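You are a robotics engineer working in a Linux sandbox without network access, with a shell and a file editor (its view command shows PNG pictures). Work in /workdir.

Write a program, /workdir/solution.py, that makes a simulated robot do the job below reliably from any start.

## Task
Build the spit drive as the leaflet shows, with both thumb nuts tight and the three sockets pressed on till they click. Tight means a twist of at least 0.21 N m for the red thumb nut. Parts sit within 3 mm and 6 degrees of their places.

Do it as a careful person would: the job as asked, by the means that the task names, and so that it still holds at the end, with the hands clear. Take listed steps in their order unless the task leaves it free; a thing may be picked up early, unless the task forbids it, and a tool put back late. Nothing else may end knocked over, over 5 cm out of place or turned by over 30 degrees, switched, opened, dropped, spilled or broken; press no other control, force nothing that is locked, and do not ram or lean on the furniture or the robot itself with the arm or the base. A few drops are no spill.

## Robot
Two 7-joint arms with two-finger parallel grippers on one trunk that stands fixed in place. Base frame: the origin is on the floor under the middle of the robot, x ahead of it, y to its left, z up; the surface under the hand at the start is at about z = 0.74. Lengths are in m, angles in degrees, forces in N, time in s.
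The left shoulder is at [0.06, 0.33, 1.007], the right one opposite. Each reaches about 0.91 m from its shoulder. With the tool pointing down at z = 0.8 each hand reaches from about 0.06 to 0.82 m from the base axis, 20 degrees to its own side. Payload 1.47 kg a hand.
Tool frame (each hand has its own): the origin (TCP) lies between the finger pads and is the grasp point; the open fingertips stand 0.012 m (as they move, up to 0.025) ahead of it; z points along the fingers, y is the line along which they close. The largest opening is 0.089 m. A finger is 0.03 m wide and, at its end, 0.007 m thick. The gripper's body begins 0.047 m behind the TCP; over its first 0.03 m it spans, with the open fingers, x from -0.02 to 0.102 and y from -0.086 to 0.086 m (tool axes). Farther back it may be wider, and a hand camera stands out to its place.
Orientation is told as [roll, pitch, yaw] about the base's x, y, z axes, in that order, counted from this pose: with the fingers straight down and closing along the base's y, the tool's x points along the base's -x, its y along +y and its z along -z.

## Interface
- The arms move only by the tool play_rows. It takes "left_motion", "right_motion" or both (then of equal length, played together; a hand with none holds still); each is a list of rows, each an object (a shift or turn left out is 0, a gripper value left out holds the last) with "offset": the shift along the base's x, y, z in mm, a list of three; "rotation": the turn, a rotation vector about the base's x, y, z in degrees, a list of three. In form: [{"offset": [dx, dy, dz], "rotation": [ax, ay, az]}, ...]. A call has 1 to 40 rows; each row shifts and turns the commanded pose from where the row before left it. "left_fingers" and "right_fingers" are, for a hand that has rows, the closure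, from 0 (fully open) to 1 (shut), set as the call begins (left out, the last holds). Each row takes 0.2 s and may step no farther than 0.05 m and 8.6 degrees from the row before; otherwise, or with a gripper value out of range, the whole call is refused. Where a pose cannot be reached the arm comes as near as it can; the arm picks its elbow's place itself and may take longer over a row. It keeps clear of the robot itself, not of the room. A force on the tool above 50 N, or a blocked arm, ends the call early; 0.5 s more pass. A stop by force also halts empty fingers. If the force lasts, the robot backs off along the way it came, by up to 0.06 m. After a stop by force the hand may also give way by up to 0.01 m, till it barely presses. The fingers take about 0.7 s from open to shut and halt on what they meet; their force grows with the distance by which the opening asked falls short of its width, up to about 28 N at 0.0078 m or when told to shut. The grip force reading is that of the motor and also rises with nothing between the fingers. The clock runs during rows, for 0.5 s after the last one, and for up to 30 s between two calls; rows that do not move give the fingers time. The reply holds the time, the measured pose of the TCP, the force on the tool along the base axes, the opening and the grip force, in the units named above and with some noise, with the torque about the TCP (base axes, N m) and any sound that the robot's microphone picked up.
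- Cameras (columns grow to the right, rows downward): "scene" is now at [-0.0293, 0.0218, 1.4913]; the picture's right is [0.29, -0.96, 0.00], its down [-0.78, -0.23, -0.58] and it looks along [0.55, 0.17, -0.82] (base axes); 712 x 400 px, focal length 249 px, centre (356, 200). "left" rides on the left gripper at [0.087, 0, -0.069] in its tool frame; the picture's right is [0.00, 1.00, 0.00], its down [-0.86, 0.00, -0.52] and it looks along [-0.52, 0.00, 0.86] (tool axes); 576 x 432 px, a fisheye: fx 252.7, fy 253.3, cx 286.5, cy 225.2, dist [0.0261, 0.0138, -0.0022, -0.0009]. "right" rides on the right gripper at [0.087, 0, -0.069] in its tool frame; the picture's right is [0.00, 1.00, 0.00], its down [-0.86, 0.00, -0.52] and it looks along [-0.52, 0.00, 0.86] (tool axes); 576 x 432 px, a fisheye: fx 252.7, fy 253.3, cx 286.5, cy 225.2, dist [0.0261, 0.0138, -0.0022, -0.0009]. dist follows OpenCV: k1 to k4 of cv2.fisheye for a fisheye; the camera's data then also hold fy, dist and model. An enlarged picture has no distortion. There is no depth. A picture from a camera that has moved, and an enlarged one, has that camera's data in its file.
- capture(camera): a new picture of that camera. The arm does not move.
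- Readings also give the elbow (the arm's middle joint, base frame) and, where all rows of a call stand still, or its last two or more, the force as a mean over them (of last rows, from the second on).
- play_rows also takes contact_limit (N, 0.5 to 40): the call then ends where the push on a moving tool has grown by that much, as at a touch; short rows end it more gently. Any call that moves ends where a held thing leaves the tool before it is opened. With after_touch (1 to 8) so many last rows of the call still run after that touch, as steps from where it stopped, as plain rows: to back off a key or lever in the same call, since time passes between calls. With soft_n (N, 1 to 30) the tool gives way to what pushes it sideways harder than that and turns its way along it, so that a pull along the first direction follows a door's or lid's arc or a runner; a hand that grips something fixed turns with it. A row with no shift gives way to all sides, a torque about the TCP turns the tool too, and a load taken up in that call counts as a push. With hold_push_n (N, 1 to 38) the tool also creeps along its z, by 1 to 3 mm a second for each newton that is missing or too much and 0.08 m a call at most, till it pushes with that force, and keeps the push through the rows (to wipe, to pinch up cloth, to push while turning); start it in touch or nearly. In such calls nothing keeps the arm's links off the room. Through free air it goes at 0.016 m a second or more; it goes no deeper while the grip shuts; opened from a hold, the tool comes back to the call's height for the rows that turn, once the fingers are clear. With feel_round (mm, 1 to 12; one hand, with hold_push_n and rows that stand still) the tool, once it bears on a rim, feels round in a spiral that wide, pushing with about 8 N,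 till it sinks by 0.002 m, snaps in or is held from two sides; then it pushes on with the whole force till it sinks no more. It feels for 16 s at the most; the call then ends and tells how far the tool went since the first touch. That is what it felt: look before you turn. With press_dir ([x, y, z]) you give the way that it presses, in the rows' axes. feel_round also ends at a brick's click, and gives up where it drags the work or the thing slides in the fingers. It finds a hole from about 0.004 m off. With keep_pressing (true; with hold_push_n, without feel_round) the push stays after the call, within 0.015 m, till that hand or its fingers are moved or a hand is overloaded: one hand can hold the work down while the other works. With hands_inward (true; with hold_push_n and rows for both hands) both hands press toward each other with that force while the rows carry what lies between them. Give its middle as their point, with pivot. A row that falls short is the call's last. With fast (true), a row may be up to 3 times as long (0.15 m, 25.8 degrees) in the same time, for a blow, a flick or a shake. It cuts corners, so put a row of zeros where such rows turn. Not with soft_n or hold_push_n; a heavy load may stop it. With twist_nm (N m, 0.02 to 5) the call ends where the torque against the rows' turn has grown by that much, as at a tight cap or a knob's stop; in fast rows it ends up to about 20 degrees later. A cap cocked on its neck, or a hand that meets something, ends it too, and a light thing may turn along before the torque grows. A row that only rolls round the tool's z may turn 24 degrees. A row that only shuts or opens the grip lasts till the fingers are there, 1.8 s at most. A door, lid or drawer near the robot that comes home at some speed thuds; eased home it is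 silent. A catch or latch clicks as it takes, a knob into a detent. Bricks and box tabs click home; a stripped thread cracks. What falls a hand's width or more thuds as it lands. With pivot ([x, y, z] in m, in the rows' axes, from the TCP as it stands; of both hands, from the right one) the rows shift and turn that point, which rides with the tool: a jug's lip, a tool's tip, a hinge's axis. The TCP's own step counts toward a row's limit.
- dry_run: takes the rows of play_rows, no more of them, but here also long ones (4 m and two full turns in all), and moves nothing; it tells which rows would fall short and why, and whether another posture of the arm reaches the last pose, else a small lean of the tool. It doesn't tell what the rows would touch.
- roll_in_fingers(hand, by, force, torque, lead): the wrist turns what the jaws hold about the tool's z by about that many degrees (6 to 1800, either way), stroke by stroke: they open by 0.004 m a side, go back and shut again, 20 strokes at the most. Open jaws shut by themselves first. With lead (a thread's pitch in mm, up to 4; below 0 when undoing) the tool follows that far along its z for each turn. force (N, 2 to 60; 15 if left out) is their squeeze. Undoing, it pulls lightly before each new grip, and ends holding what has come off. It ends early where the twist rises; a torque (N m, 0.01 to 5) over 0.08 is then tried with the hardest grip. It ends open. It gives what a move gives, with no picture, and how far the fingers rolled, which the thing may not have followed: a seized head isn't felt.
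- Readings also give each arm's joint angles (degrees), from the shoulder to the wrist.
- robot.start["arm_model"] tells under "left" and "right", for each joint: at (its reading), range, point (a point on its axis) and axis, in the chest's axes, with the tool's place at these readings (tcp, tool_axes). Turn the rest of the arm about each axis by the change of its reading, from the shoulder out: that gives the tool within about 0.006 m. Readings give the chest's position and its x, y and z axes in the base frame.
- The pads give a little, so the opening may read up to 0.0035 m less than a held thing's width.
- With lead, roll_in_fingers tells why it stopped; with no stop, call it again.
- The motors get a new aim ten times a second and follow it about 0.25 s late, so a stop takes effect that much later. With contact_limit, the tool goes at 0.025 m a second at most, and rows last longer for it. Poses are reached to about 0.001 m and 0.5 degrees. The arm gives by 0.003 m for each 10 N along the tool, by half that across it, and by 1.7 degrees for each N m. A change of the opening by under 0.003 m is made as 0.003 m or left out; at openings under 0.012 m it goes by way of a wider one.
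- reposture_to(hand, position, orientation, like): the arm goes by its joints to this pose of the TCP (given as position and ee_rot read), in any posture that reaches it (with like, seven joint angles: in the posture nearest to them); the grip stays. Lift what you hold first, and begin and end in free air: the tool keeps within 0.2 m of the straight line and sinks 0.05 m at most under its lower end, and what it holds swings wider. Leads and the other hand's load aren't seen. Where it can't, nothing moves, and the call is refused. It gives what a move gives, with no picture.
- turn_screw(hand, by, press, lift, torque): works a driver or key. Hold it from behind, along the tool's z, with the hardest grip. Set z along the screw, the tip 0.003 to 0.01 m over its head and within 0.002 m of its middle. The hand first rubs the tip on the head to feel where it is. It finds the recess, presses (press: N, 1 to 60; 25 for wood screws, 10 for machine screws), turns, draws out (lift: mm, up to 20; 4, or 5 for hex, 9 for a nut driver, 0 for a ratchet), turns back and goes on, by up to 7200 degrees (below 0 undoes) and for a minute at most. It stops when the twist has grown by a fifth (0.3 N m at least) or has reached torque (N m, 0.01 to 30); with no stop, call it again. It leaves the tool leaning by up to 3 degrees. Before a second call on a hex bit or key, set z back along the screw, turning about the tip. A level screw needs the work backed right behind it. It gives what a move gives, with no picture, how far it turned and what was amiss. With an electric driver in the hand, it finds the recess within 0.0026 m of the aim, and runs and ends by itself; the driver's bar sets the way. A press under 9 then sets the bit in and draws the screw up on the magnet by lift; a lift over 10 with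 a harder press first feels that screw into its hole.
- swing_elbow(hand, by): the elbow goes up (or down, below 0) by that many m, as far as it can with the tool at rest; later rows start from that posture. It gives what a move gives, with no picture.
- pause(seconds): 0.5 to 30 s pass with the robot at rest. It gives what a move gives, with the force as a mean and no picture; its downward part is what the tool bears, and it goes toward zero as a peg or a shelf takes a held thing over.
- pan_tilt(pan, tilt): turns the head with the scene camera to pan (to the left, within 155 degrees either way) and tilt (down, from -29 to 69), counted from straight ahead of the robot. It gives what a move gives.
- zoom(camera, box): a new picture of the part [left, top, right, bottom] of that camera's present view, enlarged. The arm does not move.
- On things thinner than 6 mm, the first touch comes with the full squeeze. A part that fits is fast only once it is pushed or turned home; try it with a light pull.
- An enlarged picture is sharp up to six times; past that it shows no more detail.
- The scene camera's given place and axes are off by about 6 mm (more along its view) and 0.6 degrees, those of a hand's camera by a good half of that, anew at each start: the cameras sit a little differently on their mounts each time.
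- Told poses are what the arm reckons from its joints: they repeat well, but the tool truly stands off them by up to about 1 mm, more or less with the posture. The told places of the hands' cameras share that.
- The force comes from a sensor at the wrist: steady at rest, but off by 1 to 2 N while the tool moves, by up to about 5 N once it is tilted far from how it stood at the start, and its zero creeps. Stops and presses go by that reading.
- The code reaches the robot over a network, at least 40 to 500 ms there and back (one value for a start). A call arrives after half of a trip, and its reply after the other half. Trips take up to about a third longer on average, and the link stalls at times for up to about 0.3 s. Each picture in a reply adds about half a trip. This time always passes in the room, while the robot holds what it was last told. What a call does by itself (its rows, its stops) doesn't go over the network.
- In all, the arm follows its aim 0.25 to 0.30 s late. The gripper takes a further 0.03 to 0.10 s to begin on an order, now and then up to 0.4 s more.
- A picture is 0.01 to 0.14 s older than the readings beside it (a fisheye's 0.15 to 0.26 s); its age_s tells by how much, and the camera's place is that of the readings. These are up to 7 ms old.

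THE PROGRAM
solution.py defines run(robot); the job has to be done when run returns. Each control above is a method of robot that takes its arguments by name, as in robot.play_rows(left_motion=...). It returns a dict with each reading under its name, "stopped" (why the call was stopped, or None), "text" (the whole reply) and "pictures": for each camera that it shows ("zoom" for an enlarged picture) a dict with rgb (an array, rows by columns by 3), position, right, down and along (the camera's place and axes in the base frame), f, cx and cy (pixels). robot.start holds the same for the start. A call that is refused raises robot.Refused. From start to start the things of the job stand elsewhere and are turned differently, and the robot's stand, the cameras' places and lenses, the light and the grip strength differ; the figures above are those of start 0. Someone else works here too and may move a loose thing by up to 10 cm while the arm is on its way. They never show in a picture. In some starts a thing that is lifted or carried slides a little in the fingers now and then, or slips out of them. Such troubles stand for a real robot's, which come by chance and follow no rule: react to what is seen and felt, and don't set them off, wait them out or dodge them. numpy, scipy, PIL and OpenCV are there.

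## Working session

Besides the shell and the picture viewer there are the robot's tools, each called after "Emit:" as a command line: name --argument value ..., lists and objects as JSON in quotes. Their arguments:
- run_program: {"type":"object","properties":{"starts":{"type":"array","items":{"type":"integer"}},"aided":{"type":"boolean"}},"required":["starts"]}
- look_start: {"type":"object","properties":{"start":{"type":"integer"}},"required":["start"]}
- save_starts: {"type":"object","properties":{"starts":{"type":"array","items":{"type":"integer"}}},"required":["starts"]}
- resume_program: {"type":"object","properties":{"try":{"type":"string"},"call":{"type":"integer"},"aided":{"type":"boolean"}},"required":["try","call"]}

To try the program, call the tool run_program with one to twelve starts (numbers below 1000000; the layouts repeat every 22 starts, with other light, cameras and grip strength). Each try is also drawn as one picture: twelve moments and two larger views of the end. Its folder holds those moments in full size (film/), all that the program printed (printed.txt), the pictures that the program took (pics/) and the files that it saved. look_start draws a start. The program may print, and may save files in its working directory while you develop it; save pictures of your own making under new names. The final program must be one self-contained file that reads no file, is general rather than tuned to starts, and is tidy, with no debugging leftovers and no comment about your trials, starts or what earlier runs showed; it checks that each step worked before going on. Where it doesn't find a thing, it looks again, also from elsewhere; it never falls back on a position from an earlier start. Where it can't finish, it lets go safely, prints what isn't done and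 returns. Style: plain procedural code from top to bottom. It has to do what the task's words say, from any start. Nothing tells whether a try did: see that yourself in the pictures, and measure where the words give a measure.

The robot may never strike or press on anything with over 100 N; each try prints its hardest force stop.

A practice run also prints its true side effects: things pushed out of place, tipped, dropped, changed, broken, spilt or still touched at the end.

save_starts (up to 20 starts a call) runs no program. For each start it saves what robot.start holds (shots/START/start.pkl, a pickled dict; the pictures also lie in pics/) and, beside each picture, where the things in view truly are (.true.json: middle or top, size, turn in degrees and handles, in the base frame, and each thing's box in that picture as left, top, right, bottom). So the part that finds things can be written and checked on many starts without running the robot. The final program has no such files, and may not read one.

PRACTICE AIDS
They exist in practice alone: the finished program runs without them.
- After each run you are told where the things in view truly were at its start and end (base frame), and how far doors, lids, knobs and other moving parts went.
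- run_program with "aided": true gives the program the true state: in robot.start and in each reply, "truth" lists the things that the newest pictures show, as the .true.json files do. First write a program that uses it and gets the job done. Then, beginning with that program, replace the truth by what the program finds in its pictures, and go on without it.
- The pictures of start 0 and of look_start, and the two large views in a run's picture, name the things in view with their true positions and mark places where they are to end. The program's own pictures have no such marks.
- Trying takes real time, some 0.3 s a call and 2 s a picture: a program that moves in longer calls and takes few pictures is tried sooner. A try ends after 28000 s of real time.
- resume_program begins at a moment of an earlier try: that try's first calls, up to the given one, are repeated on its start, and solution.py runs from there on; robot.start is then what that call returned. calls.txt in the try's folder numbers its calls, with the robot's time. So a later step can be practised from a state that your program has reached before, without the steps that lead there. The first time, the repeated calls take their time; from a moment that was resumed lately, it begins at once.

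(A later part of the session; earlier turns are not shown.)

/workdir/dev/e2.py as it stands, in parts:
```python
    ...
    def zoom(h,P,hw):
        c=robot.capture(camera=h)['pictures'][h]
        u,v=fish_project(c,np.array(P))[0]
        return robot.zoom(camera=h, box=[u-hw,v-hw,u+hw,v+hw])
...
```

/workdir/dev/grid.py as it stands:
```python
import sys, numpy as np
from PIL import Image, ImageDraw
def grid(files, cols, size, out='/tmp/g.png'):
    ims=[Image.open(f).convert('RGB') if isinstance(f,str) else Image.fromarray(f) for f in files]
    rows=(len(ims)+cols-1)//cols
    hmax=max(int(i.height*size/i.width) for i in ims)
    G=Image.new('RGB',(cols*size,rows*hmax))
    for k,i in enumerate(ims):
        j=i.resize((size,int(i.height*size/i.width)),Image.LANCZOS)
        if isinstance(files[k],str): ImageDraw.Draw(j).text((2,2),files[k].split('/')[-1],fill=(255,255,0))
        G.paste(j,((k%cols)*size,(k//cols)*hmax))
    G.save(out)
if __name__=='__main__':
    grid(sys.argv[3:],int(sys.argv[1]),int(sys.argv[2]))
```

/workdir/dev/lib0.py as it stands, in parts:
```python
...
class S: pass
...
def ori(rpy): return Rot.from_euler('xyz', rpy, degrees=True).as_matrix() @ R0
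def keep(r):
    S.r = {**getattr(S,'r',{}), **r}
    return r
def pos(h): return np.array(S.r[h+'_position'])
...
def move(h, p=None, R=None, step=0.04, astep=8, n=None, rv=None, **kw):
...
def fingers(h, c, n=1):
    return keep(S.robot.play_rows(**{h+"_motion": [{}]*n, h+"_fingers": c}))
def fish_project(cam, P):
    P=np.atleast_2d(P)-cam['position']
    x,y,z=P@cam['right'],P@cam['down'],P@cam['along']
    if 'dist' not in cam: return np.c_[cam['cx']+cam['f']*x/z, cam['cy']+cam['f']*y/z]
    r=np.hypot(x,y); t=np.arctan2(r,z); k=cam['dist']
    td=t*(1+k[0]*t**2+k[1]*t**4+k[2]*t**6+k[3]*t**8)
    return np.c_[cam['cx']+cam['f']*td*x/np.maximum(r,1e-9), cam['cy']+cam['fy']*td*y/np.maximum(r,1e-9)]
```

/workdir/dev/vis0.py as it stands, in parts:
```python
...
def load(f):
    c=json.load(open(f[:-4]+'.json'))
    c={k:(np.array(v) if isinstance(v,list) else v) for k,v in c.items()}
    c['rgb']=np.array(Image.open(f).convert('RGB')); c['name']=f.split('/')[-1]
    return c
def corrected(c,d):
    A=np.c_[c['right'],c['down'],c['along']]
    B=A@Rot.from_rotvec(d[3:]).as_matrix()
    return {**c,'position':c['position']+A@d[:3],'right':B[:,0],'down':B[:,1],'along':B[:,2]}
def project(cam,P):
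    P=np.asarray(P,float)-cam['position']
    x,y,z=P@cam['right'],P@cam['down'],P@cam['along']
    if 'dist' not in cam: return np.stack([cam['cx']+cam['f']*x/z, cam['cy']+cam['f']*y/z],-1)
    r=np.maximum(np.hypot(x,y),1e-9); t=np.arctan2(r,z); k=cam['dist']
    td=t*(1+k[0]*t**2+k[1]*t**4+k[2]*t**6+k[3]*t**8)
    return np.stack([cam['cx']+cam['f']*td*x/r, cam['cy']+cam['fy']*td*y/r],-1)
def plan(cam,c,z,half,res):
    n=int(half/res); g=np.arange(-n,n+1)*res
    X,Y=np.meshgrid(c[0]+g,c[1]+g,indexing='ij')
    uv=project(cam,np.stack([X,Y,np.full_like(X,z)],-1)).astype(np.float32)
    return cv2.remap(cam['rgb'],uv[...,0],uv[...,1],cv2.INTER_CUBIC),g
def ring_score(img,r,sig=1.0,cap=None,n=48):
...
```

Emit:
resume_program --try "runs/009_start1" --call 139 --aided true

```text
start 1: the program ran to its end; ended at 441 s after 30 calls; force stops 0; side effects: none; picture: runs/010_start1/film.png
truly, at the start (base frame, m): large brass gear middle [0.679, 0.399, 0.763], turned 138.0 degrees; large brass gear middle [0.386, 0.447, 0.763], turned 22.0 degrees; large brass gear middle [0.419, 0.264, 0.763], turned -146.0 degrees; small white gear middle [0.381, -0.272, 0.752], turned -88.0 degrees; spacer sleeve middle [0.25, 0.33, 0.753], turned -174.0 degrees; small white gear middle [0.472, -0.347, 0.752], turned -38.0 degrees; spacer sleeve middle [0.365, 0.166, 0.753], turned 57.0 degrees; blue bearing bar middle [0.29, -0.094, 0.758], turned -89.0 degrees; red thumb nut middle [0.321, -0.438, 0.749], turned -130.0 degrees; red thumb nut middle [0.601, -0.272, 0.749], turned -14.0 degrees; black spit socket middle [0.415, -0.132, 0.756], turned 170.0 degrees; black spit socket middle [0.536, -0.254, 0.756], turned 138.0 degrees; black spit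 socket middle [0.59, -0.412, 0.756], turned 166.0 degrees; bar rest middle [0.29, -0.094, 0.747], turned -89.0 degrees; leaflet middle [0.772, -0.082, 0.873], turned -83.0 degrees
truly, at the end (base frame, m): large brass gear middle [0.475, -0.153, 0.813], turned 143.0 degrees; large brass gear middle [0.475, -0.04, 0.813], turned 18.0 degrees; large brass gear middle [0.475, 0.073, 0.813], turned -146.0 degrees; small white gear middle [0.475, -0.096, 0.802], turned -75.0 degrees; spacer sleeve middle [0.475, -0.218, 0.803], turned -175.0 degrees; small white gear middle [0.475, 0.016, 0.802], turned -43.0 degrees; spacer sleeve middle [0.475, 0.138, 0.803], turned 56.0 degrees; blue bearing bar middle [0.476, -0.04, 0.82], turned -90.0 degrees; red thumb nut middle [0.475, -0.218, 0.833], turned -128.0 degrees; red thumb nut middle [0.601, -0.272, 0.749], turned -14.0 degrees; black spit socket middle [0.415, -0.132, 0.756], turned 170.0 degrees; black spit socket middle [0.536, -0.254, 0.756], turned 138.0 degrees; black spit socket middle [0.59, -0.412, 0.756], turned 166.0 degrees; bar rest middle [0.29, -0.094, 0.747], turned -89.0 degrees; leaflet middle [0.772, -0.082, 0.873], turned -83.0 degrees
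grip 265.6 [0.3204, -0.438, 0.7703] [0.2, 0.1, -120.0] F [-0.5, -0.3, 0.6] M [0.05, -0.09, 0.0] w 0.0296 [] []
hover 273.4 [0.4743, -0.2175, 0.8745] [0.0, 0.0, -120.0] F [-0.5, 0.1, 0.1] M [-0.01, -0.07, 0.01] w 0.0296 [] [([0.475, -0.217, 0.854], -130.0, 0)]
down 276.2 [0.474, -0.2188, 0.8612] [0.1, 0.0, -120.0] F [-0.6, 0.0, 0.9] M [-0.04, -0.1, 0.02] w 0.0291 ["stopped in row 8 (right hand): the force on the tool changed by as much as was asked; the commanded pose now lies on the row's line, as far along as the tool got"] [([0.475, -0.218, 0.841], -131.0, 0)]
push 279.2 [0.474, -0.2188, 0.8612] [0.0, 0.1, -120.0] F [-1.8, -0.9, 8.0] M [0.0, 0.02, 0.04] w 0.0291 [] [([0.475, -0.218, 0.841], -131.0, 0)]
roll 300.8 [0.4738, -0.219, 0.8602] [0.1, 0.1, 79.3] F [0.0, -0.1, 0.6] M [0.02, -0.01, 0.01] w 0.0445 ['fingers rolled: 360.0', 'strokes: 3'] [([0.475, -0.218, 0.84], -113.0, 0)]
[([0.475, -0.218, 0.84], -113.0, 0)]
roll 351.3 [0.4739, -0.2185, 0.8571] [0.3, 0.0, 79.2] F [-0.1, -0.1, 0.5] M [0.02, -0.02, 0.01] w 0.0445 ['fingers rolled: 720.0', 'strokes: 5'] [([0.475, -0.218, 0.837], -114.0, 0)]
[([0.475, -0.218, 0.837], -114.0, 0)]
roll 414.0 [0.4739, -0.2188, 0.8536] [0.1, 0.1, 38.5] F [-0.3, -0.1, 0.4] M [0.02, -0.06, 0.02] w 0.0445 ['fingers rolled: 940.0', 'strokes: 6'] [([0.475, -0.218, 0.834], 25.0, 0)]
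[([0.475, -0.218, 0.834], 25.0, 0)]
roll 439.4 [0.4738, -0.2184, 0.8533] [0.1, -0.1, 128.0] F [-0.1, -0.1, 0.8] M [0.02, -0.03, 0.02] w 0.0445 ['fingers rolled: 132.0', 'strokes: 3', 'stopped: the twist at the wrist rose to the torque asked for'] [([0.475, -0.218, 0.833], -128.0, 0)]
[([0.475, -0.218, 0.833], -128.0, 0)]
ht_moment: [0.02, -0.03, 0.02]
right_opening: 0.0445
right_finger_force: 0.0
right_joint angles: [11.3, 2.1, 3.8, 135.0, -0.1, 43.1, 67.2]
right_elbow: [0.1209, -0.314, 1.2981]
chest position: [0.0001, -0.0, 1.007]
chest axes: [[1.0, 0.0, 0.0], [0.0, 1.0, 0.0], [0.0, 0.0, 1.0]]
head pan, tilt: [1.9, 55.0]
fingers rolled: 132.0
strokes: 3
stopped: the twist at the wrist rose to the torque asked for
```

```bash
cd /workdir; tail -3 runs/010_start1/calls.txt
cat > dev/e8.py <<'EOF'
C=np.array([0.4753,-0.0402]); U=np.array([0.0035,1.0]); PHI=89.8
def show(tag,h,r,n='socket'): print(tag,r['clock'],r[h+'_position'],r[h+'_ee_rot'],'F',r[h+'_force'],'M',r[h+'_moment'],'w',r[h+'_opening'],[l[:90] for l in r['text'].split('head pan')[1].split('\n')[1:]],[(t['centre'],t['yaw'],t['tilt']) for t in r.get('truth',[]) if n in t['name'] and t['centre'][2]>0.8])
def exact(h,p,R):
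    move(h,p,R); return move(h,p,R)
def zoomat(h,P,hw):
    c=S.robot.capture(camera=h)['pictures'][h]
    u,v=fish_project(c,np.array(P))[0]
    return S.robot.zoom(camera=h, box=[u-hw,v-hw,u+hw,v+hw])
def run(robot):
    S.robot=robot; keep(robot.start); h='right'
    keep(robot.pause(seconds=0.5))
    move(h,rv=[0,0,100])
    show('grip',h,fingers(h,1,4),'nut')
    for i in range(9):
        r=keep(robot.play_rows(right_motion=[{'rotation':[0,0,-1]},{},{},{}])); print(r[h+'_ee_rot'][2],r[h+'_moment'][2],[t['yaw'] for t in r['truth'] if 'nut' in t['name'] and t['centre'][2]>0.8],[l for l in r['text'].split('head pan')[1].split('\n')[1:]])
    fingers(h,1-50/88.9,3); move(h,[*pos(h)[:2],0.95])
    for c,s,mode in (([0.59,-0.412],-0.1132,0),([0.536,-0.254],0,1)):
        R=ori([0,0,-90]) if mode==0 else ori([0,0,-180])
        if mode: c=[0.415,-0.132]
        move(h,[*c,0.95],R,right_fingers=1-37/88.9); exact(h,[*c,0.86],R); exact(h,[*c,0.773],R)
        show('grip',h,fingers(h,1)); move(h,[*c,0.93])
        q=C+s*U
        move(h,[*q,0.93],R); zoomat(h,pos(h)-[0,0,0.01],60)
        show('hover',h,exact(h,[*q,0.836+0.033+0.004],R))
        show('down',h,move(h,[*q,0.85],step=0.002,contact_limit=3))
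        if mode==0:
            for f in (6,12,18,24,30,36):
                show('push %d'%f,h,keep(robot.play_rows(right_motion=[{}]*8,hold_push_n=f,soft_n=1)))
        else:
            show('feel',h,keep(robot.play_rows(right_motion=[{}]*5,hold_push_n=36,feel_round=3)))
        fingers(h,1-40/88.9,3); move(h,[*pos(h)[:2],0.95])
    move(h,[0.35,-0.4,1.0])
    robot.zoom(camera='scene',box=[310,150,450,230])
EOF
cat dev/lib0.py dev/vis0.py dev/e8.py | sed "s/    if r\['stopped'\]: print.*//" > solution.py
```

```text
167 439.4 s roll_in_fingers
168 439.9 s capture
169 440.5 s zoom
```

Emit:
resume_program --try "runs/010_start1" --call 169 --aided true

```text
start 1: the program ran to its end; ended at 409 s after 53 calls; force stops 3, the hardest at 123 N; side effects: none; picture: runs/011_start1/film.png
truly, at the start (base frame, m): large brass gear middle [0.679, 0.399, 0.763], turned 138.0 degrees; large brass gear middle [0.386, 0.447, 0.763], turned 22.0 degrees; large brass gear middle [0.419, 0.264, 0.763], turned -146.0 degrees; small white gear middle [0.381, -0.272, 0.752], turned -88.0 degrees; spacer sleeve middle [0.25, 0.33, 0.753], turned -174.0 degrees; small white gear middle [0.472, -0.347, 0.752], turned -38.0 degrees; spacer sleeve middle [0.365, 0.166, 0.753], turned 57.0 degrees; blue bearing bar middle [0.29, -0.094, 0.758], turned -89.0 degrees; red thumb nut middle [0.321, -0.438, 0.749], turned -130.0 degrees; red thumb nut middle [0.601, -0.272, 0.749], turned -14.0 degrees; black spit socket middle [0.415, -0.132, 0.756], turned 170.0 degrees; black spit socket middle [0.536, -0.254, 0.756], turned 138.0 degrees; black spit socket middle [0.59, -0.412, 0.756], turned 166.0 degrees; bar rest middle [0.29, -0.094, 0.747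], turned -89.0 degrees; leaflet middle [0.772, -0.082, 0.873], turned -83.0 degrees
truly, at the end (base frame, m): large brass gear middle [0.475, -0.153, 0.813], turned 143.0 degrees; large brass gear middle [0.475, -0.04, 0.813], turned 18.0 degrees; large brass gear middle [0.475, 0.073, 0.813], turned -146.0 degrees; small white gear middle [0.475, -0.096, 0.802], turned -75.0 degrees; spacer sleeve middle [0.475, -0.218, 0.803], turned -175.0 degrees; small white gear middle [0.475, 0.016, 0.802], turned -43.0 degrees; spacer sleeve middle [0.475, 0.138, 0.803], turned 56.0 degrees; blue bearing bar middle [0.476, -0.04, 0.82], turned -90.0 degrees; red thumb nut middle [0.314, -0.353, 0.749], turned -123.0 degrees; red thumb nut middle [0.601, -0.272, 0.749], turned -14.0 degrees; black spit socket middle [0.415, -0.132, 0.756], turned 170.0 degrees; black spit socket middle [0.536, -0.254, 0.756], turned 138.0 degrees; black spit socket middle [0.474, -0.153, 0.841], turned 166.0 degrees; bar rest middle [0.29, -0.094, 0.747], turned -89.0 degrees
[0.01, -0.02, 0.01] w 0.0 [] []
-20.7 0.01 [] []
-21.7 0.01 [] []
-22.7 0.01 [] []
-23.7 0.01 [] []
-24.7 0.0 [] []
-25.7 0.01 [] []
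-26.7 0.01 [] []
-27.7 0.01 [] []
-28.7 0.01 [] []
grip 331.8 [0.5899, -0.4125, 0.7727] [-0.1, 0.1, -90.0] F [-0.3, 0.1, 0.5] M [-0.01, -0.05, 0.01] w 0.0265 [] []
hover 340.4 [0.4751, -0.1533, 0.8732] [0.1, 0.4, -90.0] F [-0.4, 0.2, 0.3] M [-0.03, -0.05, 0.01] w 0.0265 [] [([0.476, -0.153, 0.857], 166.0, 0)]
down 342.5 [0.4752, -0.1533, 0.8674] [0.1, 0.4, -90.0] F [0.0, 0.1, 0.3] M [0.0, -0.01, 0.01] w 0.0265 ['stopped in row 6 (right hand): the force on the tool changed by as much as was asked; the '] [([0.476, -0.153, 0.851], 166.0, 0)]
push 6 345.1 [0.4746, -0.1539, 0.8651] [-0.2, 0.0, -89.8] F [-1.7, -1.7, 5.9] M [-0.07, 0.09, 0.02] w 0.0265 [] [([0.475, -0.153, 0.849], 166.0, 0)]
push 12 347.7 [0.4742, -0.1538, 0.8629] [0.1, 0.1, -89.8] F [-0.8, -1.2, 11.6] M [-0.03, 0.06, 0.02] w 0.0265 [] [([0.475, -0.153, 0.847], 166.0, 0)]
push 18 350.3 [0.4742, -0.1537, 0.8622] [0.4, 0.3, -89.8] F [0.4, -0.7, 16.8] M [0.0, 0.03, 0.03] w 0.0265 [] [([0.475, -0.153, 0.846], 166.0, 0)]
push 24 352.9 [0.4741, -0.1539, 0.8614] [0.6, 0.3, -89.8] F [-0.9, -0.9, 23.1] M [0.02, 0.03, 0.02] w 0.0265 [] [([0.475, -0.153, 0.845], 166.0, 1)]
push 30 355.4 [0.4741, -0.1539, 0.8573] [0.4, 0.2, -89.8] F [-0.7, 0.0, 31.1] M [0.03, 0.11, 0.01] w 0.0265 ['heard: snap'] [([0.475, -0.153, 0.841], 166.0, 0)]
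push 36 358.0 [0.474, -0.154, 0.8533] [0.6, 0.2, -89.8] F [0.3, -0.5, 31.6] M [0.02, -0.01, 0.01] w 0.0265 [] [([0.475, -0.153, 0.841], 166.0, 0)]
grip 373.1 [0.4175, -0.131, 0.8139] [0.3, 0.2, 179.9] F [-0.2, 0.5, 0.5] M [-0.07, -0.04, 0.02] w 0.0 ['stops so far: 3, the hardest at 123 N', 'stopped in row 1 (right hand): the force on the tool passed its limit at 50 N (the reading'] [([0.474, -0.153, 0.841], 166.0, 1)]
hover 380.3 [0.4754, -0.0397, 0.8734] [-0.1, 0.0, 180.0] F [-0.3, 0.2, 0.7] M [-0.02, -0.05, 0.01] w 0.0 ['stops so far: 3, the hardest at 123 N'] [([0.474, -0.153, 0.841], 166.0, 1)]
down 383.3 [0.4758, -0.0396, 0.8597] [-0.1, 0.0, 180.0] F [0.0, 0.4, 0.3] M [-0.05, -0.01, 0.02] w 0.0 ['stops so far: 3, the hardest at 123 N', 'stopped in row 10 (right hand): the force on the tool changed by as much as was asked; the'] [([0.474, -0.153, 0.841], 166.0, 1)]
feel 400.9 [0.4776, -0.0385, 0.8594] [-0.3, -0.2, -179.8] F [-4.5, 0.2, 9.2] M [-0.03, 0.09, 0.0] w 0.0 ['stops so far: 3, the hardest at 123 N'] [([0.474, -0.153, 0.841], 166.0, 1)]
```

```bash
cd /workdir
cat > /tmp/c.py <<'EOF'
import sys; sys.path.insert(0,'dev')
from vis0 import *; from grid import grid
import pickle
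ims=[]
for s in range(20):
    d=pickle.load(open(f'shots/{s}/start.pkl','rb'))
    cam=d['pictures']['scene']
    X,Y=np.meshgrid(np.arange(1.1,0.1,-0.004),np.arange(0.85,-0.75,-0.004),indexing='ij')
    uv=project(cam,np.stack([X,Y,np.full_like(X,0.74)],-1)).astype(np.float32)
    im=cv2.remap(cam['rgb'],uv[...,0],uv[...,1],cv2.INTER_CUBIC)
    T={}
    for f in glob.glob(f'shots/{s}/pics/*.true.json'):
        for t in json.load(open(f))['things']: T[tuple(t['centre'])]=t
    px=lambda p:(int((0.85-p[1])/0.004),int((1.1-p[0])/0.004))
    for t in T.values(): cv2.circle(im,px(t['centre']),2,(0,255,0),-1)
    for y in (0.33,-0.33): cv2.circle(im,px((0.06,y)),int(0.712/0.004),(255,255,0),1)
    cv2.putText(im,str(s),(5,245),0,0.7,(255,255,0),2)
    ims.append(im)
grid(ims,4,400)
EOF
python3 /tmp/c.py
```

```text
(no output)
```

View /tmp/g.png

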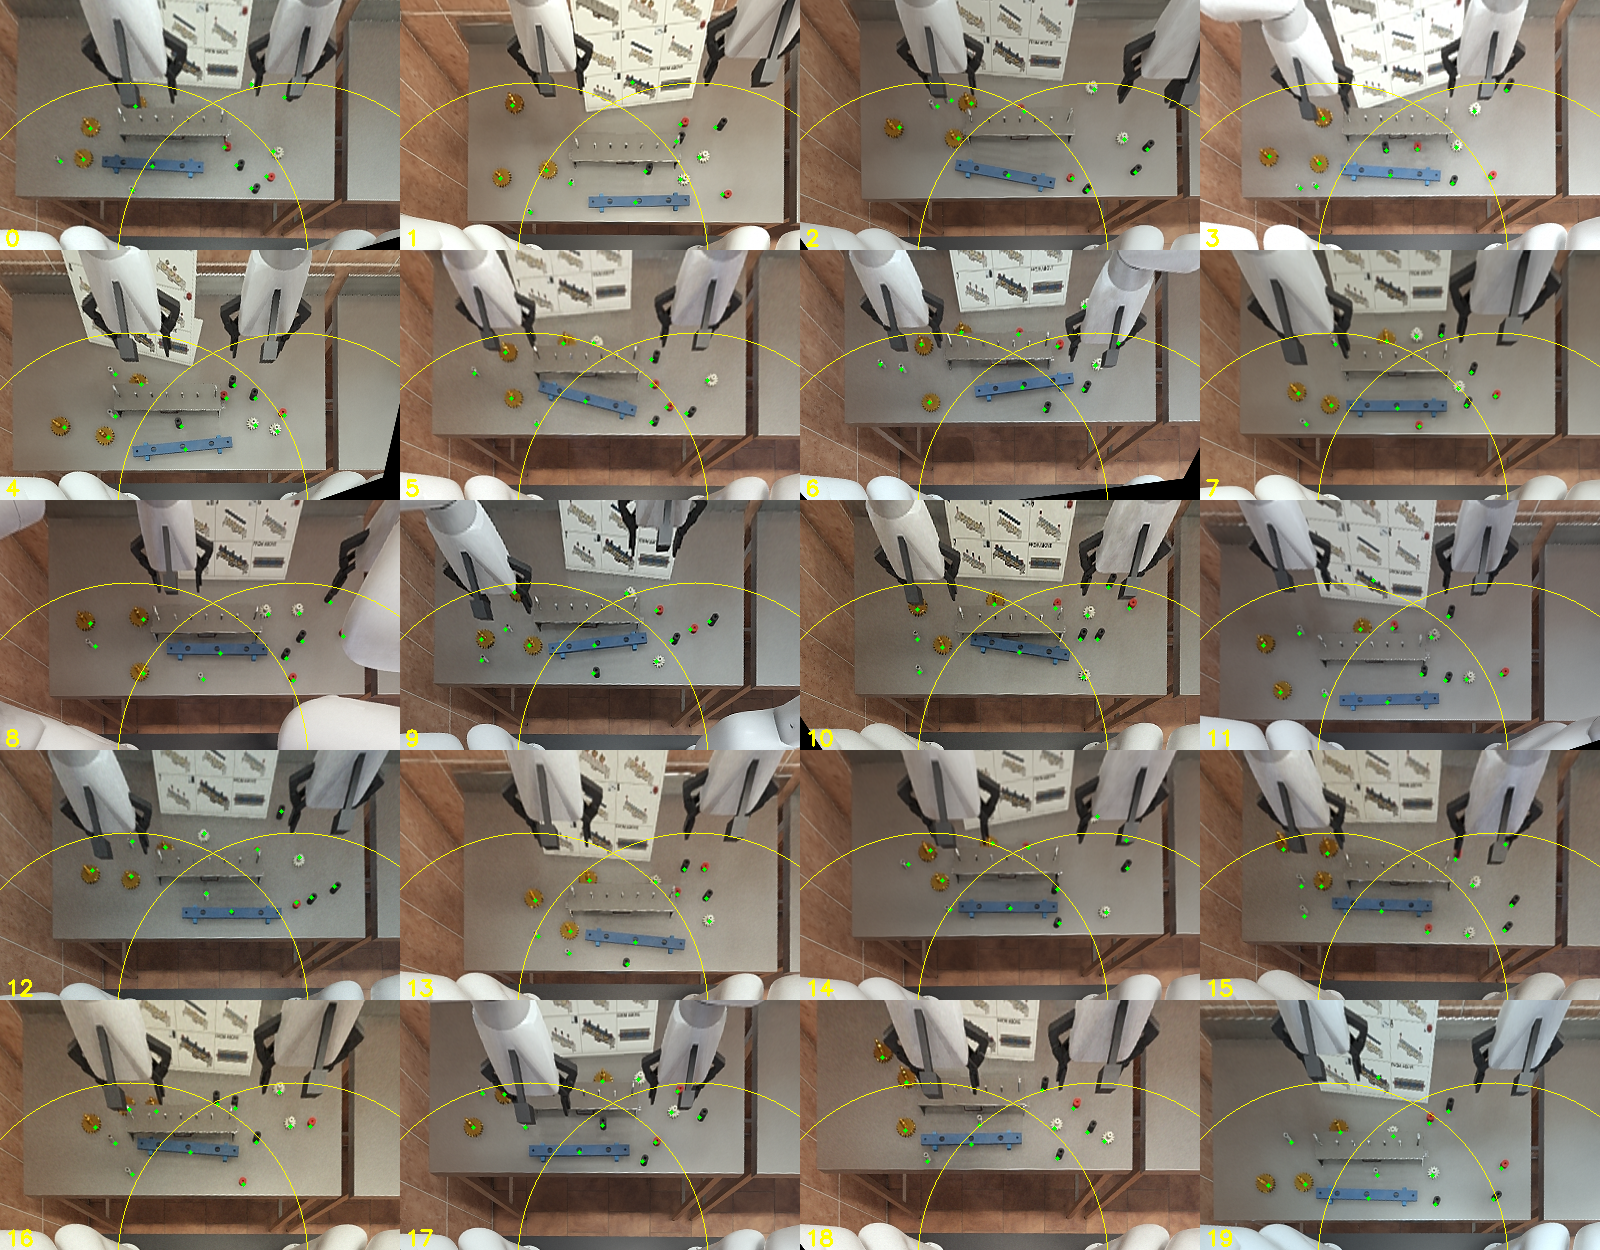

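```bash
cd /workdir
cat > /tmp/d.py <<'EOF'
import sys; sys.path.insert(0,'dev')
from vis0 import *; from grid import grid
D=np.load('dev/x1.npy')[:6]
ims=[]
def show(f,c,z,half,d,radii):
    cam=corrected(load(f),d)
    im,g=plan(cam,c,z,half,half/220); im=im.copy()
    for r in radii: cv2.circle(im,(220,220),int(r/1000/half*220),(0,255,255),1)
    ims.append(im)
def rings(f,c,z,d,rs,half=0.025):
    cam=corrected(load(f),d)
    im,g=plan(cam,c,z,half,0.0001)
    out=[]
    for r in rs:
        S=ring_score(im,r*10,1.5); i=np.unravel_index(S.argmax(),S.shape); out.append((r,round(float(S.max()),2),round(g[i[0]]*1000,1),round(g[i[1]]*1000,1)))
    v=[o[1] for o in out]
    print(f[-12:],z,[o for k,o in enumerate(out) if 0<k<len(out)-1 and v[k]>=v[k-1] and v[k]>=v[k+1] and v[k]>0.7*max(v)])
p='runs/004_start1/pics/'
rings(p+'018_zoom.png',(0.381,-0.272),0.764,D,np.arange(3.5,11,.2).round(1))
rings(p+'024_zoom.png',(0.321,-0.438),0.759,D,np.r_[np.arange(3.5,6,.2),np.arange(13.5,16,.2)].round(1))
rings(p+'030_zoom.png',(0.59,-0.412),0.772,D,np.arange(12,15,.2).round(1))
rings(p+'012_zoom.png',(0.365,0.166),0.766,D*0,np.arange(3.5,11,.2).round(1))
rings(p+'006_zoom.png',(0.419,0.264),0.786,D*0,np.arange(3.5,7,.2).round(1))
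show(p+'018_zoom.png',(0.381,-0.272),0.750,0.03,D,(16,20,24))
show(p+'006_zoom.png',(0.419,0.264),0.750,0.045,D*0,(30,34,38))
show(p+'030_zoom.png',(0.59,-0.412),0.772,0.022,D,(5,7,13.5))
show('runs/007_start1/pics/035_zoom.png',(0.4765,-0.040),0.93-0.038+0.036,0.03,D*0,(6,10))
grid(ims,4,440)
EOF
python3 /tmp/d.py
```

```text
018_zoom.png 0.764 [(np.float64(4.3), 5.31, np.float64(0.5), np.float64(0.4)), (np.float64(4.9), 3.78, np.float64(1.2), np.float64(0.2))]
024_zoom.png 0.759 [(np.float64(4.3), 3.46, np.float64(0.6), np.float64(0.6)), (np.float64(4.9), 3.03, np.float64(1.1), np.float64(0.5)), (np.float64(14.5), 3.9, np.float64(1.0), np.float64(0.5))]
030_zoom.png 0.772 [(np.float64(13.6), 4.02, np.float64(1.7), np.float64(0.4))]
012_zoom.png 0.766 [(np.float64(4.5), 5.34, np.float64(2.4), np.float64(-0.5)), (np.float64(5.1), 4.13, np.float64(3.2), np.float64(-0.5))]
006_zoom.png 0.786 [(np.float64(4.1), 1.8, np.float64(-4.6), np.float64(-6.0)), (np.float64(4.9), 2.5, np.float64(2.6), np.float64(-1.1)), (np.float64(5.9), 2.55, np.float64(2.0), np.float64(-1.2))]
```

View /tmp/g.png

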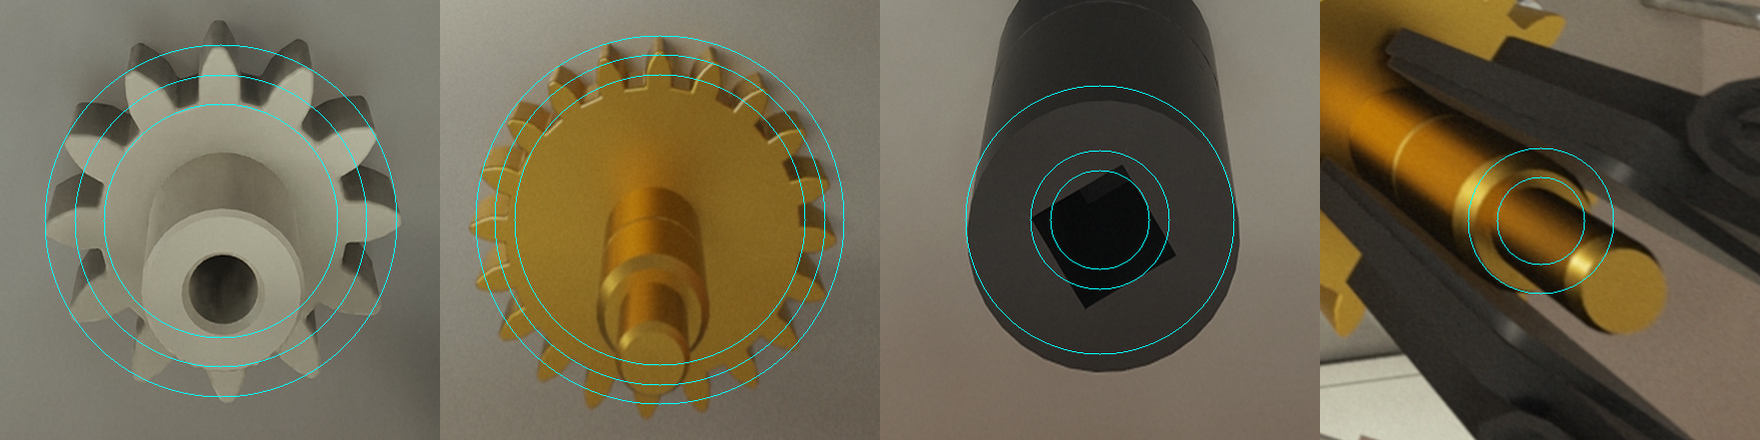

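```bash
cd /workdir; cat > dev/p1_head.py <<'EOF'
"""Build the spit drive: gears, sleeves, bearing bar, thumb nuts and sockets, in the leaflet's order.

Lengths are in m and angles in degrees. A tool pose is [x, y, z, head, tilt]: head is the bearing
of the camera's side of the gripper, tilt the lean of the fingers from straight down toward head.
"""
from types import SimpleNamespace

import cv2
import numpy as np
from scipy.optimize import least_squares
from scipy.spatial.transform import Rotation

MM = 0.001
UP = np.array([0.0, 0.0, 1.0])
HANDS = ("left", "right")
SIDE = {"left": 1, "right": -1}

TABLE = 0.74
DECK = TABLE + 0.050                    # top of the base
PITCH = 0.0566                          # from pin to pin
STUD = 0.178                            # from the middle pin to a stud
POSTS = np.array([-STUD, -2 * PITCH, -PITCH, 0, PITCH, 2 * PITCH, STUD])
POST_TOPS = DECK + MM * np.array([50, 20, 20, 20, 20, 20, 50])

FULL_OPEN = 0.0889
FULL_STRETCH = 0.632                    # from the shoulder to the wrist


class Trouble(Exception):
    """A step did not work."""


# ---------------------------------------------------------------- geometry

def bearing(v):
    return np.degrees(np.arctan2(v[1], v[0]))


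def toward(angle):
    return np.array([np.cos(np.radians(angle)), np.sin(np.radians(angle))])


def wrap(angle, period=360.0):
    return (angle + period / 2) % period - period / 2


def turn_z(angle):
    c, s = toward(angle)
    return np.array([[c, -s, 0], [s, c, 0], [0, 0, 1]])


def tool_axes(head, tilt):
    c, s = toward(tilt)
    return turn_z(head) @ np.array([[c, 0, s], [0, -1, 0], [s, 0, -c]])


def tip_depth(opening):
    """How far the fingertips stand ahead of the TCP."""
    return MM * np.interp(opening / MM, [0, 22, 34, 44, 67, 89], [25.4, 25.2, 24.6, 23.6, 19.4, 12.1])


def stretch(job, hand, pose):
    """The distance from shoulder to wrist that a tool pose needs."""
    z = tool_axes(*pose[3:])[:, 2]
    v = pose[:3] - 0.247 * z - job.shoulder[hand]
    return np.hypot(v @ z, np.linalg.norm(v - (v @ z) * z) - 0.076)


def outward(job, hand, point):
    """The bearing from a shoulder to a point: with this head the last joint is in mid range."""
    return bearing(np.asarray(point[:2]) - job.shoulder[hand][:2])


def post_top(job, index):
    return np.r_[job.base[:2] + POSTS[index] * toward(job.base[2]), POST_TOPS[index]]


EOF
cat > dev/p2_move.py <<'EOF'
# ---------------------------------------------------------------- moving

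def call(job, control, **arguments):
    """Use a control of the robot and keep its readings."""
    reply = getattr(job.robot, control)(**arguments)
    job.reading.update({key: value for key, value in reply.items() if key != "pictures"})
    return reply


def measured_axes(job, hand):
    turn = Rotation.from_euler("xyz", job.reading[hand + "_ee_rot"], degrees=True)
    return turn.as_matrix() @ np.diag([-1.0, 1.0, -1.0])


def pose_of(job, hand):
    """The measured tool pose, with the head counted as far round as the wrist is turned."""
    position = np.array(job.reading[hand + "_position"])
    axes = measured_axes(job, hand)
    rough = outward(job, hand, position) + SIDE[hand] * job.reading[hand + "_joint angles"][6]
    head = rough + wrap(bearing(axes[:, 1]) + 90 - rough)
    return np.r_[position, head, np.degrees(np.arcsin(axes[2, 0]))]


def opening_of(job, hand):
    return job.reading[hand + "_opening"]


def poses_between(start, goal, step, turn):
    change = goal - start
    count = max(np.linalg.norm(change[:3]) / step, np.linalg.norm(change[3:]) / turn, 1)
    count = int(np.ceil(count))
    return [start + change * k / count for k in range(1, count + 1)]


def move(job, hand, *goals, step=0.04, turn=8.0, rest=0, **options):
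    """Go through the goals in straight lines; returns why the arm stopped early, or None."""
    pose, axes = pose_of(job, hand), measured_axes(job, hand)
    rows = []
    for goal in goals:
        for ahead in poses_between(pose, np.asarray(goal, float), step, turn):
            axes_ahead = tool_axes(*ahead[3:])
            rotation = Rotation.from_matrix(axes_ahead @ axes.T).as_rotvec(degrees=True)
            rows.append({"offset": ((ahead[:3] - pose[:3]) / MM).tolist(), "rotation": rotation.tolist()})
            pose, axes = ahead, axes_ahead
    rows += [{}] * rest
    for first in range(0, len(rows), 40):
        reply = call(job, "play_rows", **{hand + "_motion": rows[first:first + 40]}, **options)
        if reply["stopped"]:
            return reply["stopped"]
    return None


def set_fingers(job, hand, opening):
    """Drive the fingers to an opening; 0 grips with full force."""
    closure = float(np.clip(1 - opening / FULL_OPEN, 0, 1))
    call(job, "play_rows", **{hand + "_motion": [{}], hand + "_fingers": closure})


EOF
cat > dev/p3_cam.py <<'EOF'
# ---------------------------------------------------------------- pictures

def camera_axes(picture):
    return np.column_stack([picture["right"], picture["down"], picture["along"]])


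def corrected(picture, error):
    """A picture with its camera's mounting error (shift and turn, in camera axes) taken out."""
    axes = camera_axes(picture)
    return SimpleNamespace(rgb=picture["rgb"], f=picture["f"], centre=np.array([picture["cx"], picture["cy"]]),
                           position=picture["position"] + axes @ error[:3],
                           axes=axes @ Rotation.from_rotvec(error[3:]).as_matrix(), raw=picture, edges={})


def project(view, points):
    seen = (points - view.position) @ view.axes
    return view.centre + view.f * seen[..., :2] / np.maximum(seen[..., 2:], 1e-3)


def look(job, camera, point, radius):
    """An enlarged picture of what lies within the radius of a point."""
    lens = job.lens[camera]
    if camera == "scene":
        position, axes = lens["position"], camera_axes(lens)
    else:
        tool = measured_axes(job, camera)
        position = pose_of(job, camera)[:3] + tool @ job.mount[camera][0]
        axes = tool @ job.mount[camera][1]
    ray = (np.asarray(point) - position) @ axes
    off_axis = np.arctan2(np.hypot(*ray[:2]), ray[2])
    spread = np.arctan2(radius, np.linalg.norm(ray))
    if camera == "scene":
        off_axis, spread = np.tan(off_axis), np.tan(spread)
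    middle = np.array([lens["cx"], lens["cy"]]) + lens["f"] * off_axis * toward(bearing(ray))
    size = np.array(lens["rgb"].shape[1::-1]) - 1
    half = np.clip(lens["f"] * spread * (np.array([1, 0.56]) if camera == "scene" else np.ones(2)), 25, size / 2)
    middle = np.clip(middle, half, size - half)
    reply = call(job, "zoom", camera=camera, box=np.r_[middle - half, middle + half].round().tolist())
    return corrected(reply["pictures"]["zoom"], job.camera_error[camera])


EOF
cat > dev/e9.py <<'EOF'
def new_job(robot):
    job = SimpleNamespace(robot=robot, reading=dict(robot.start), lens=dict(robot.start["pictures"]), mount={}, shoulder={},
                          camera_error={c: np.zeros(6) for c in HANDS + ("scene",)})
    for hand in HANDS:
        axes, lens = measured_axes(job, hand), job.lens[hand]
        job.mount[hand] = (axes.T @ (lens["position"] - job.reading[hand + "_position"]), axes.T @ camera_axes(lens))
        job.shoulder[hand] = np.add(job.reading["chest position"], robot.start["arm_model"][hand]["point"][1])
    return job
def run(robot):
    import pickle
    job=new_job(robot); out=[]
    def keep(tag,v,h=None): out.append((tag,v.raw,h and pose_of(job,h),h and measured_axes(job,h),job.reading.get('truth')))
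    def rep(h,g,s): print(h,s,np.round(np.r_[(pose_of(job,h)-g)[:3]*1000,(pose_of(job,h)-g)[3:]],1),round(stretch(job,h,np.array(g)),3),job.reading[h+'_joint angles'])
    park={h:np.array([0.25,SIDE[h]*0.56,1.05,SIDE[h]*20,0]) for h in HANDS}
    for h in HANDS:
        s=move(job,h,park[h]); rep(h,park[h],s)
    r=call(job,'pan_tilt',pan=4,tilt=48); print(list(r['pictures']))
    job.lens['scene']=r['pictures'].get('scene') or call(job,'capture',camera='scene')['pictures']['scene']
    keep('scene',look(job,'scene',[0.58,0.05,0.8],0.42))
    keep('leaf',look(job,'scene',[0.85,0.05,0.85],0.55))
    for h in HANDS:
        for x,y in ((0.42,0.42),(0.62,0.42),(0.62,0.1),(0.42,0.1)):
            p=np.array([x,SIDE[h]*y+0.05,1.02]); g=np.r_[p,0,25]
            s=move(job,h,g,rest=2); rep(h,g,s)
            keep('survey',look(job,h,[x+0.09,p[1],TABLE],0.32),h)
        move(job,h,park[h])
    pickle.dump(out,open('views.pkl','wb'))
EOF
cat dev/p1_head.py dev/p2_move.py dev/p3_cam.py dev/e9.py > solution.py
```

```text
(no output)
```

Emit:
run_program --starts '[4,18]' --aided true

```text
start 4: the program ran to its end; ended at 46 s after 24 calls; force stops 0; side effects: none; picture: runs/012_start4/film.png
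truly, at the start (base frame, m): large brass gear middle [0.561, 0.283, 0.763], turned 77.0 degrees; large brass gear middle [0.389, 0.593, 0.763], turned 26.0 degrees; large brass gear middle [0.351, 0.418, 0.763], turned -159.0 degrees; small white gear middle [0.376, -0.261, 0.752], turned 159.0 degrees; spacer sleeve middle [0.602, 0.386, 0.753], turned -79.0 degrees; small white gear middle [0.399, -0.171, 0.752], turned -48.0 degrees; spacer sleeve middle [0.435, 0.388, 0.753], turned -98.0 degrees; blue bearing bar middle [0.301, 0.108, 0.758], turned -84.0 degrees; red thumb nut middle [0.507, -0.056, 0.749], turned 174.0 degrees; red thumb nut middle [0.438, -0.288, 0.749], turned 2.0 degrees; black spit socket middle [0.508, -0.173, 0.756], turned 168.0 degrees; black spit socket middle [0.395, 0.123, 0.756], turned 162.0 degrees; black spit socket middle [0.558, -0.089, 0.756], turned -121.0 degrees; bar rest middle [0.301, 0.108, 0.747], turned -84.0 degrees
truly, at the end (base frame, m): large brass gear middle [0.561, 0.283, 0.763], turned 77.0 degrees; large brass gear middle [0.389, 0.593, 0.763], turned 26.0 degrees; large brass gear middle [0.351, 0.418, 0.763], turned -159.0 degrees; small white gear middle [0.376, -0.261, 0.752], turned 159.0 degrees; spacer sleeve middle [0.602, 0.386, 0.753], turned -79.0 degrees; small white gear middle [0.399, -0.171, 0.752], turned -48.0 degrees; spacer sleeve middle [0.435, 0.388, 0.753], turned -98.0 degrees; blue bearing bar middle [0.301, 0.108, 0.758], turned -84.0 degrees; red thumb nut middle [0.507, -0.056, 0.749], turned 174.0 degrees; red thumb nut middle [0.438, -0.288, 0.749], turned 2.0 degrees; black spit socket middle [0.508, -0.173, 0.756], turned 168.0 degrees; black spit socket middle [0.395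, 0.123, 0.756], turned 162.0 degrees; black spit socket middle [0.558, -0.089, 0.756], turned -121.0 degrees
left None [ 0.2  0.3  0.  -0.2 -0.1] 0.365 [-18.9, -39.2, -22.8, 134.3, -14.1, 83.1, -15.3]
right None [ 0.1 -1.2  0.7 -0.3  0.1] 0.365 [-24.7, -38.1, -18.8, 134.5, -11.5, 82.1, -17.8]
[]
left None [0.6 0.1 0.6 0.  0.2] 0.303 [-3.4, -37.5, -19.9, 148.0, -4.4, 44.1, -19.5]
left None [-0.4  0.4  0.  -0.   0.1] 0.456 [6.6, 2.9, -23.0, 113.7, 12.7, 40.1, -24.0]
left None [-0.7 -0.  -0.4 -0.   0. ] 0.468 [24.0, 5.0, -4.0, 110.8, -12.5, 41.3, 27.9]
left None [-0.2 -0.  -0.1 -0.  -0.2] 0.32 [31.0, -30.3, 1.0, 143.9, -17.2, 46.3, 41.7]
right None [-0.8  0.2 -0.2  0.1 -0.2] 0.279 [-6.2, -42.4, -1.5, 152.7, 3.1, 45.0, -9.4]
right None [ 0.8  0.2 -0.6  0.1 -0.2] 0.439 [-4.6, -0.5, 0.0, 117.8, 3.2, 37.9, -6.8]
right None [-0.2 -0.1  0.6  0.1  0.2] 0.509 [16.5, 13.6, 15.0, 99.4, -21.9, 47.3, 42.4]
right None [ 0.  -0.2  0.  -0.1  0.1] 0.373 [22.4, -18.4, 20.2, 132.9, -14.5, 46.6, 51.2]

start 18: the program ran to its end; ended at 49 s after 24 calls; force stops 0; side effects: none; picture: runs/012_start18/film.png
truly, at the start (base frame, m): large brass gear middle [0.769, 0.424, 0.763], turned 96.0 degrees; large brass gear middle [0.87, 0.518, 0.763], turned 97.0 degrees; large brass gear middle [0.577, 0.427, 0.763], turned -79.0 degrees; small white gear middle [0.536, -0.368, 0.752], turned -147.0 degrees; spacer sleeve middle [0.456, 0.339, 0.753], turned -70.0 degrees; small white gear middle [0.587, -0.166, 0.752], turned 159.0 degrees; spacer sleeve middle [0.6, 0.134, 0.753], turned -28.0 degrees; blue bearing bar middle [0.522, 0.165, 0.758], turned -89.0 degrees; red thumb nut middle [0.666, -0.243, 0.749], turned 82.0 degrees; black spit socket middle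 [0.466, -0.178, 0.756], turned 143.0 degrees; black spit socket middle [0.737, -0.118, 0.756], turned -136.0 degrees; black spit socket middle [0.571, -0.3, 0.756], turned 160.0 degrees; bar rest middle [0.522, 0.165, 0.747], turned -89.0 degrees
truly, at the end (base frame, m): large brass gear middle [0.769, 0.424, 0.763], turned 96.0 degrees; large brass gear middle [0.87, 0.518, 0.763], turned 97.0 degrees; large brass gear middle [0.577, 0.427, 0.763], turned -79.0 degrees; small white gear middle [0.536, -0.368, 0.752], turned -147.0 degrees; spacer sleeve middle [0.456, 0.339, 0.753], turned -70.0 degrees; small white gear middle [0.587, -0.166, 0.752], turned 159.0 degrees; spacer sleeve middle [0.6, 0.134, 0.753], turned -28.0 degrees; blue bearing bar middle [0.522, 0.165, 0.758], turned -89.0 degrees; red thumb nut middle [0.741, 0.091, 0.749], turned 104.0 degrees; red thumb nut middle [0.666, -0.243, 0.749], turned 82.0 degrees; black spit socket middle [0.466, -0.178, 0.756], turned 143.0 degrees; black spit socket middle [0.737, -0.118, 0.756], turned -136.0 degrees; black spit socket middle [0.571, -0.3, 0.756], turned 160.0 degrees
left None [-0.6 -0.1 -0.4 -0.1  0.1] 0.365 [-14.2, -41.0, -25.9, 134.4, -16.4, 83.8, -12.7]
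right None [ 0.3 -0.3  0.4 -0.3 -0. ] 0.365 [-12.8, -41.1, -26.8, 134.0, -17.1, 84.2, -11.5]
[]
left None [ 0.5 -0.2  0.   0.5 -0.2] 0.303 [1.8, -38.5, -24.4, 147.7, -9.4, 44.8, -15.0]
left None [ 0.6 -0.5  0.1 -0.2  0. ] 0.456 [14.1, 3.2, -30.4, 113.5, 13.0, 40.2, -24.3]
left None [-0.8  0.3  0.1 -0.3  0. ] 0.468 [30.6, 5.0, -10.9, 110.9, -11.2, 41.1, 26.7]
left None [-0.1  0.1  0.2  0.2  0. ] 0.32 [36.7, -30.4, -3.9, 143.8, -21.2, 47.1, 45.0]
right None [-0.4 -0.1  0.7 -0.1  0. ] 0.279 [4.3, -43.1, -10.7, 152.6, -7.7, 45.2, -0.7]
right None [ 0.6 -0.4  0.4 -0.2  0.1] 0.439 [10.2, -0.7, -14.8, 118.0, 3.1, 37.7, -6.5]
right None [-0.9  0.  -0.2  0.2  0.1] 0.509 [28.4, 13.2, 1.8, 99.6, -17.8, 46.6, 39.8]
right None [ 0.5 -0.2  0.3  0.2  0.1] 0.374 [37.2, -17.3, 6.6, 132.6, -20.3, 47.7, 55.2]
```

```bash
cd /workdir; ls runs/012_start18
python3 dev/grid.py 5 400 runs/012_start18/pics/*zoom.png
```

```text
calls.txt
film
film.png
pics
printed.txt
solution.py
views.pkl
```

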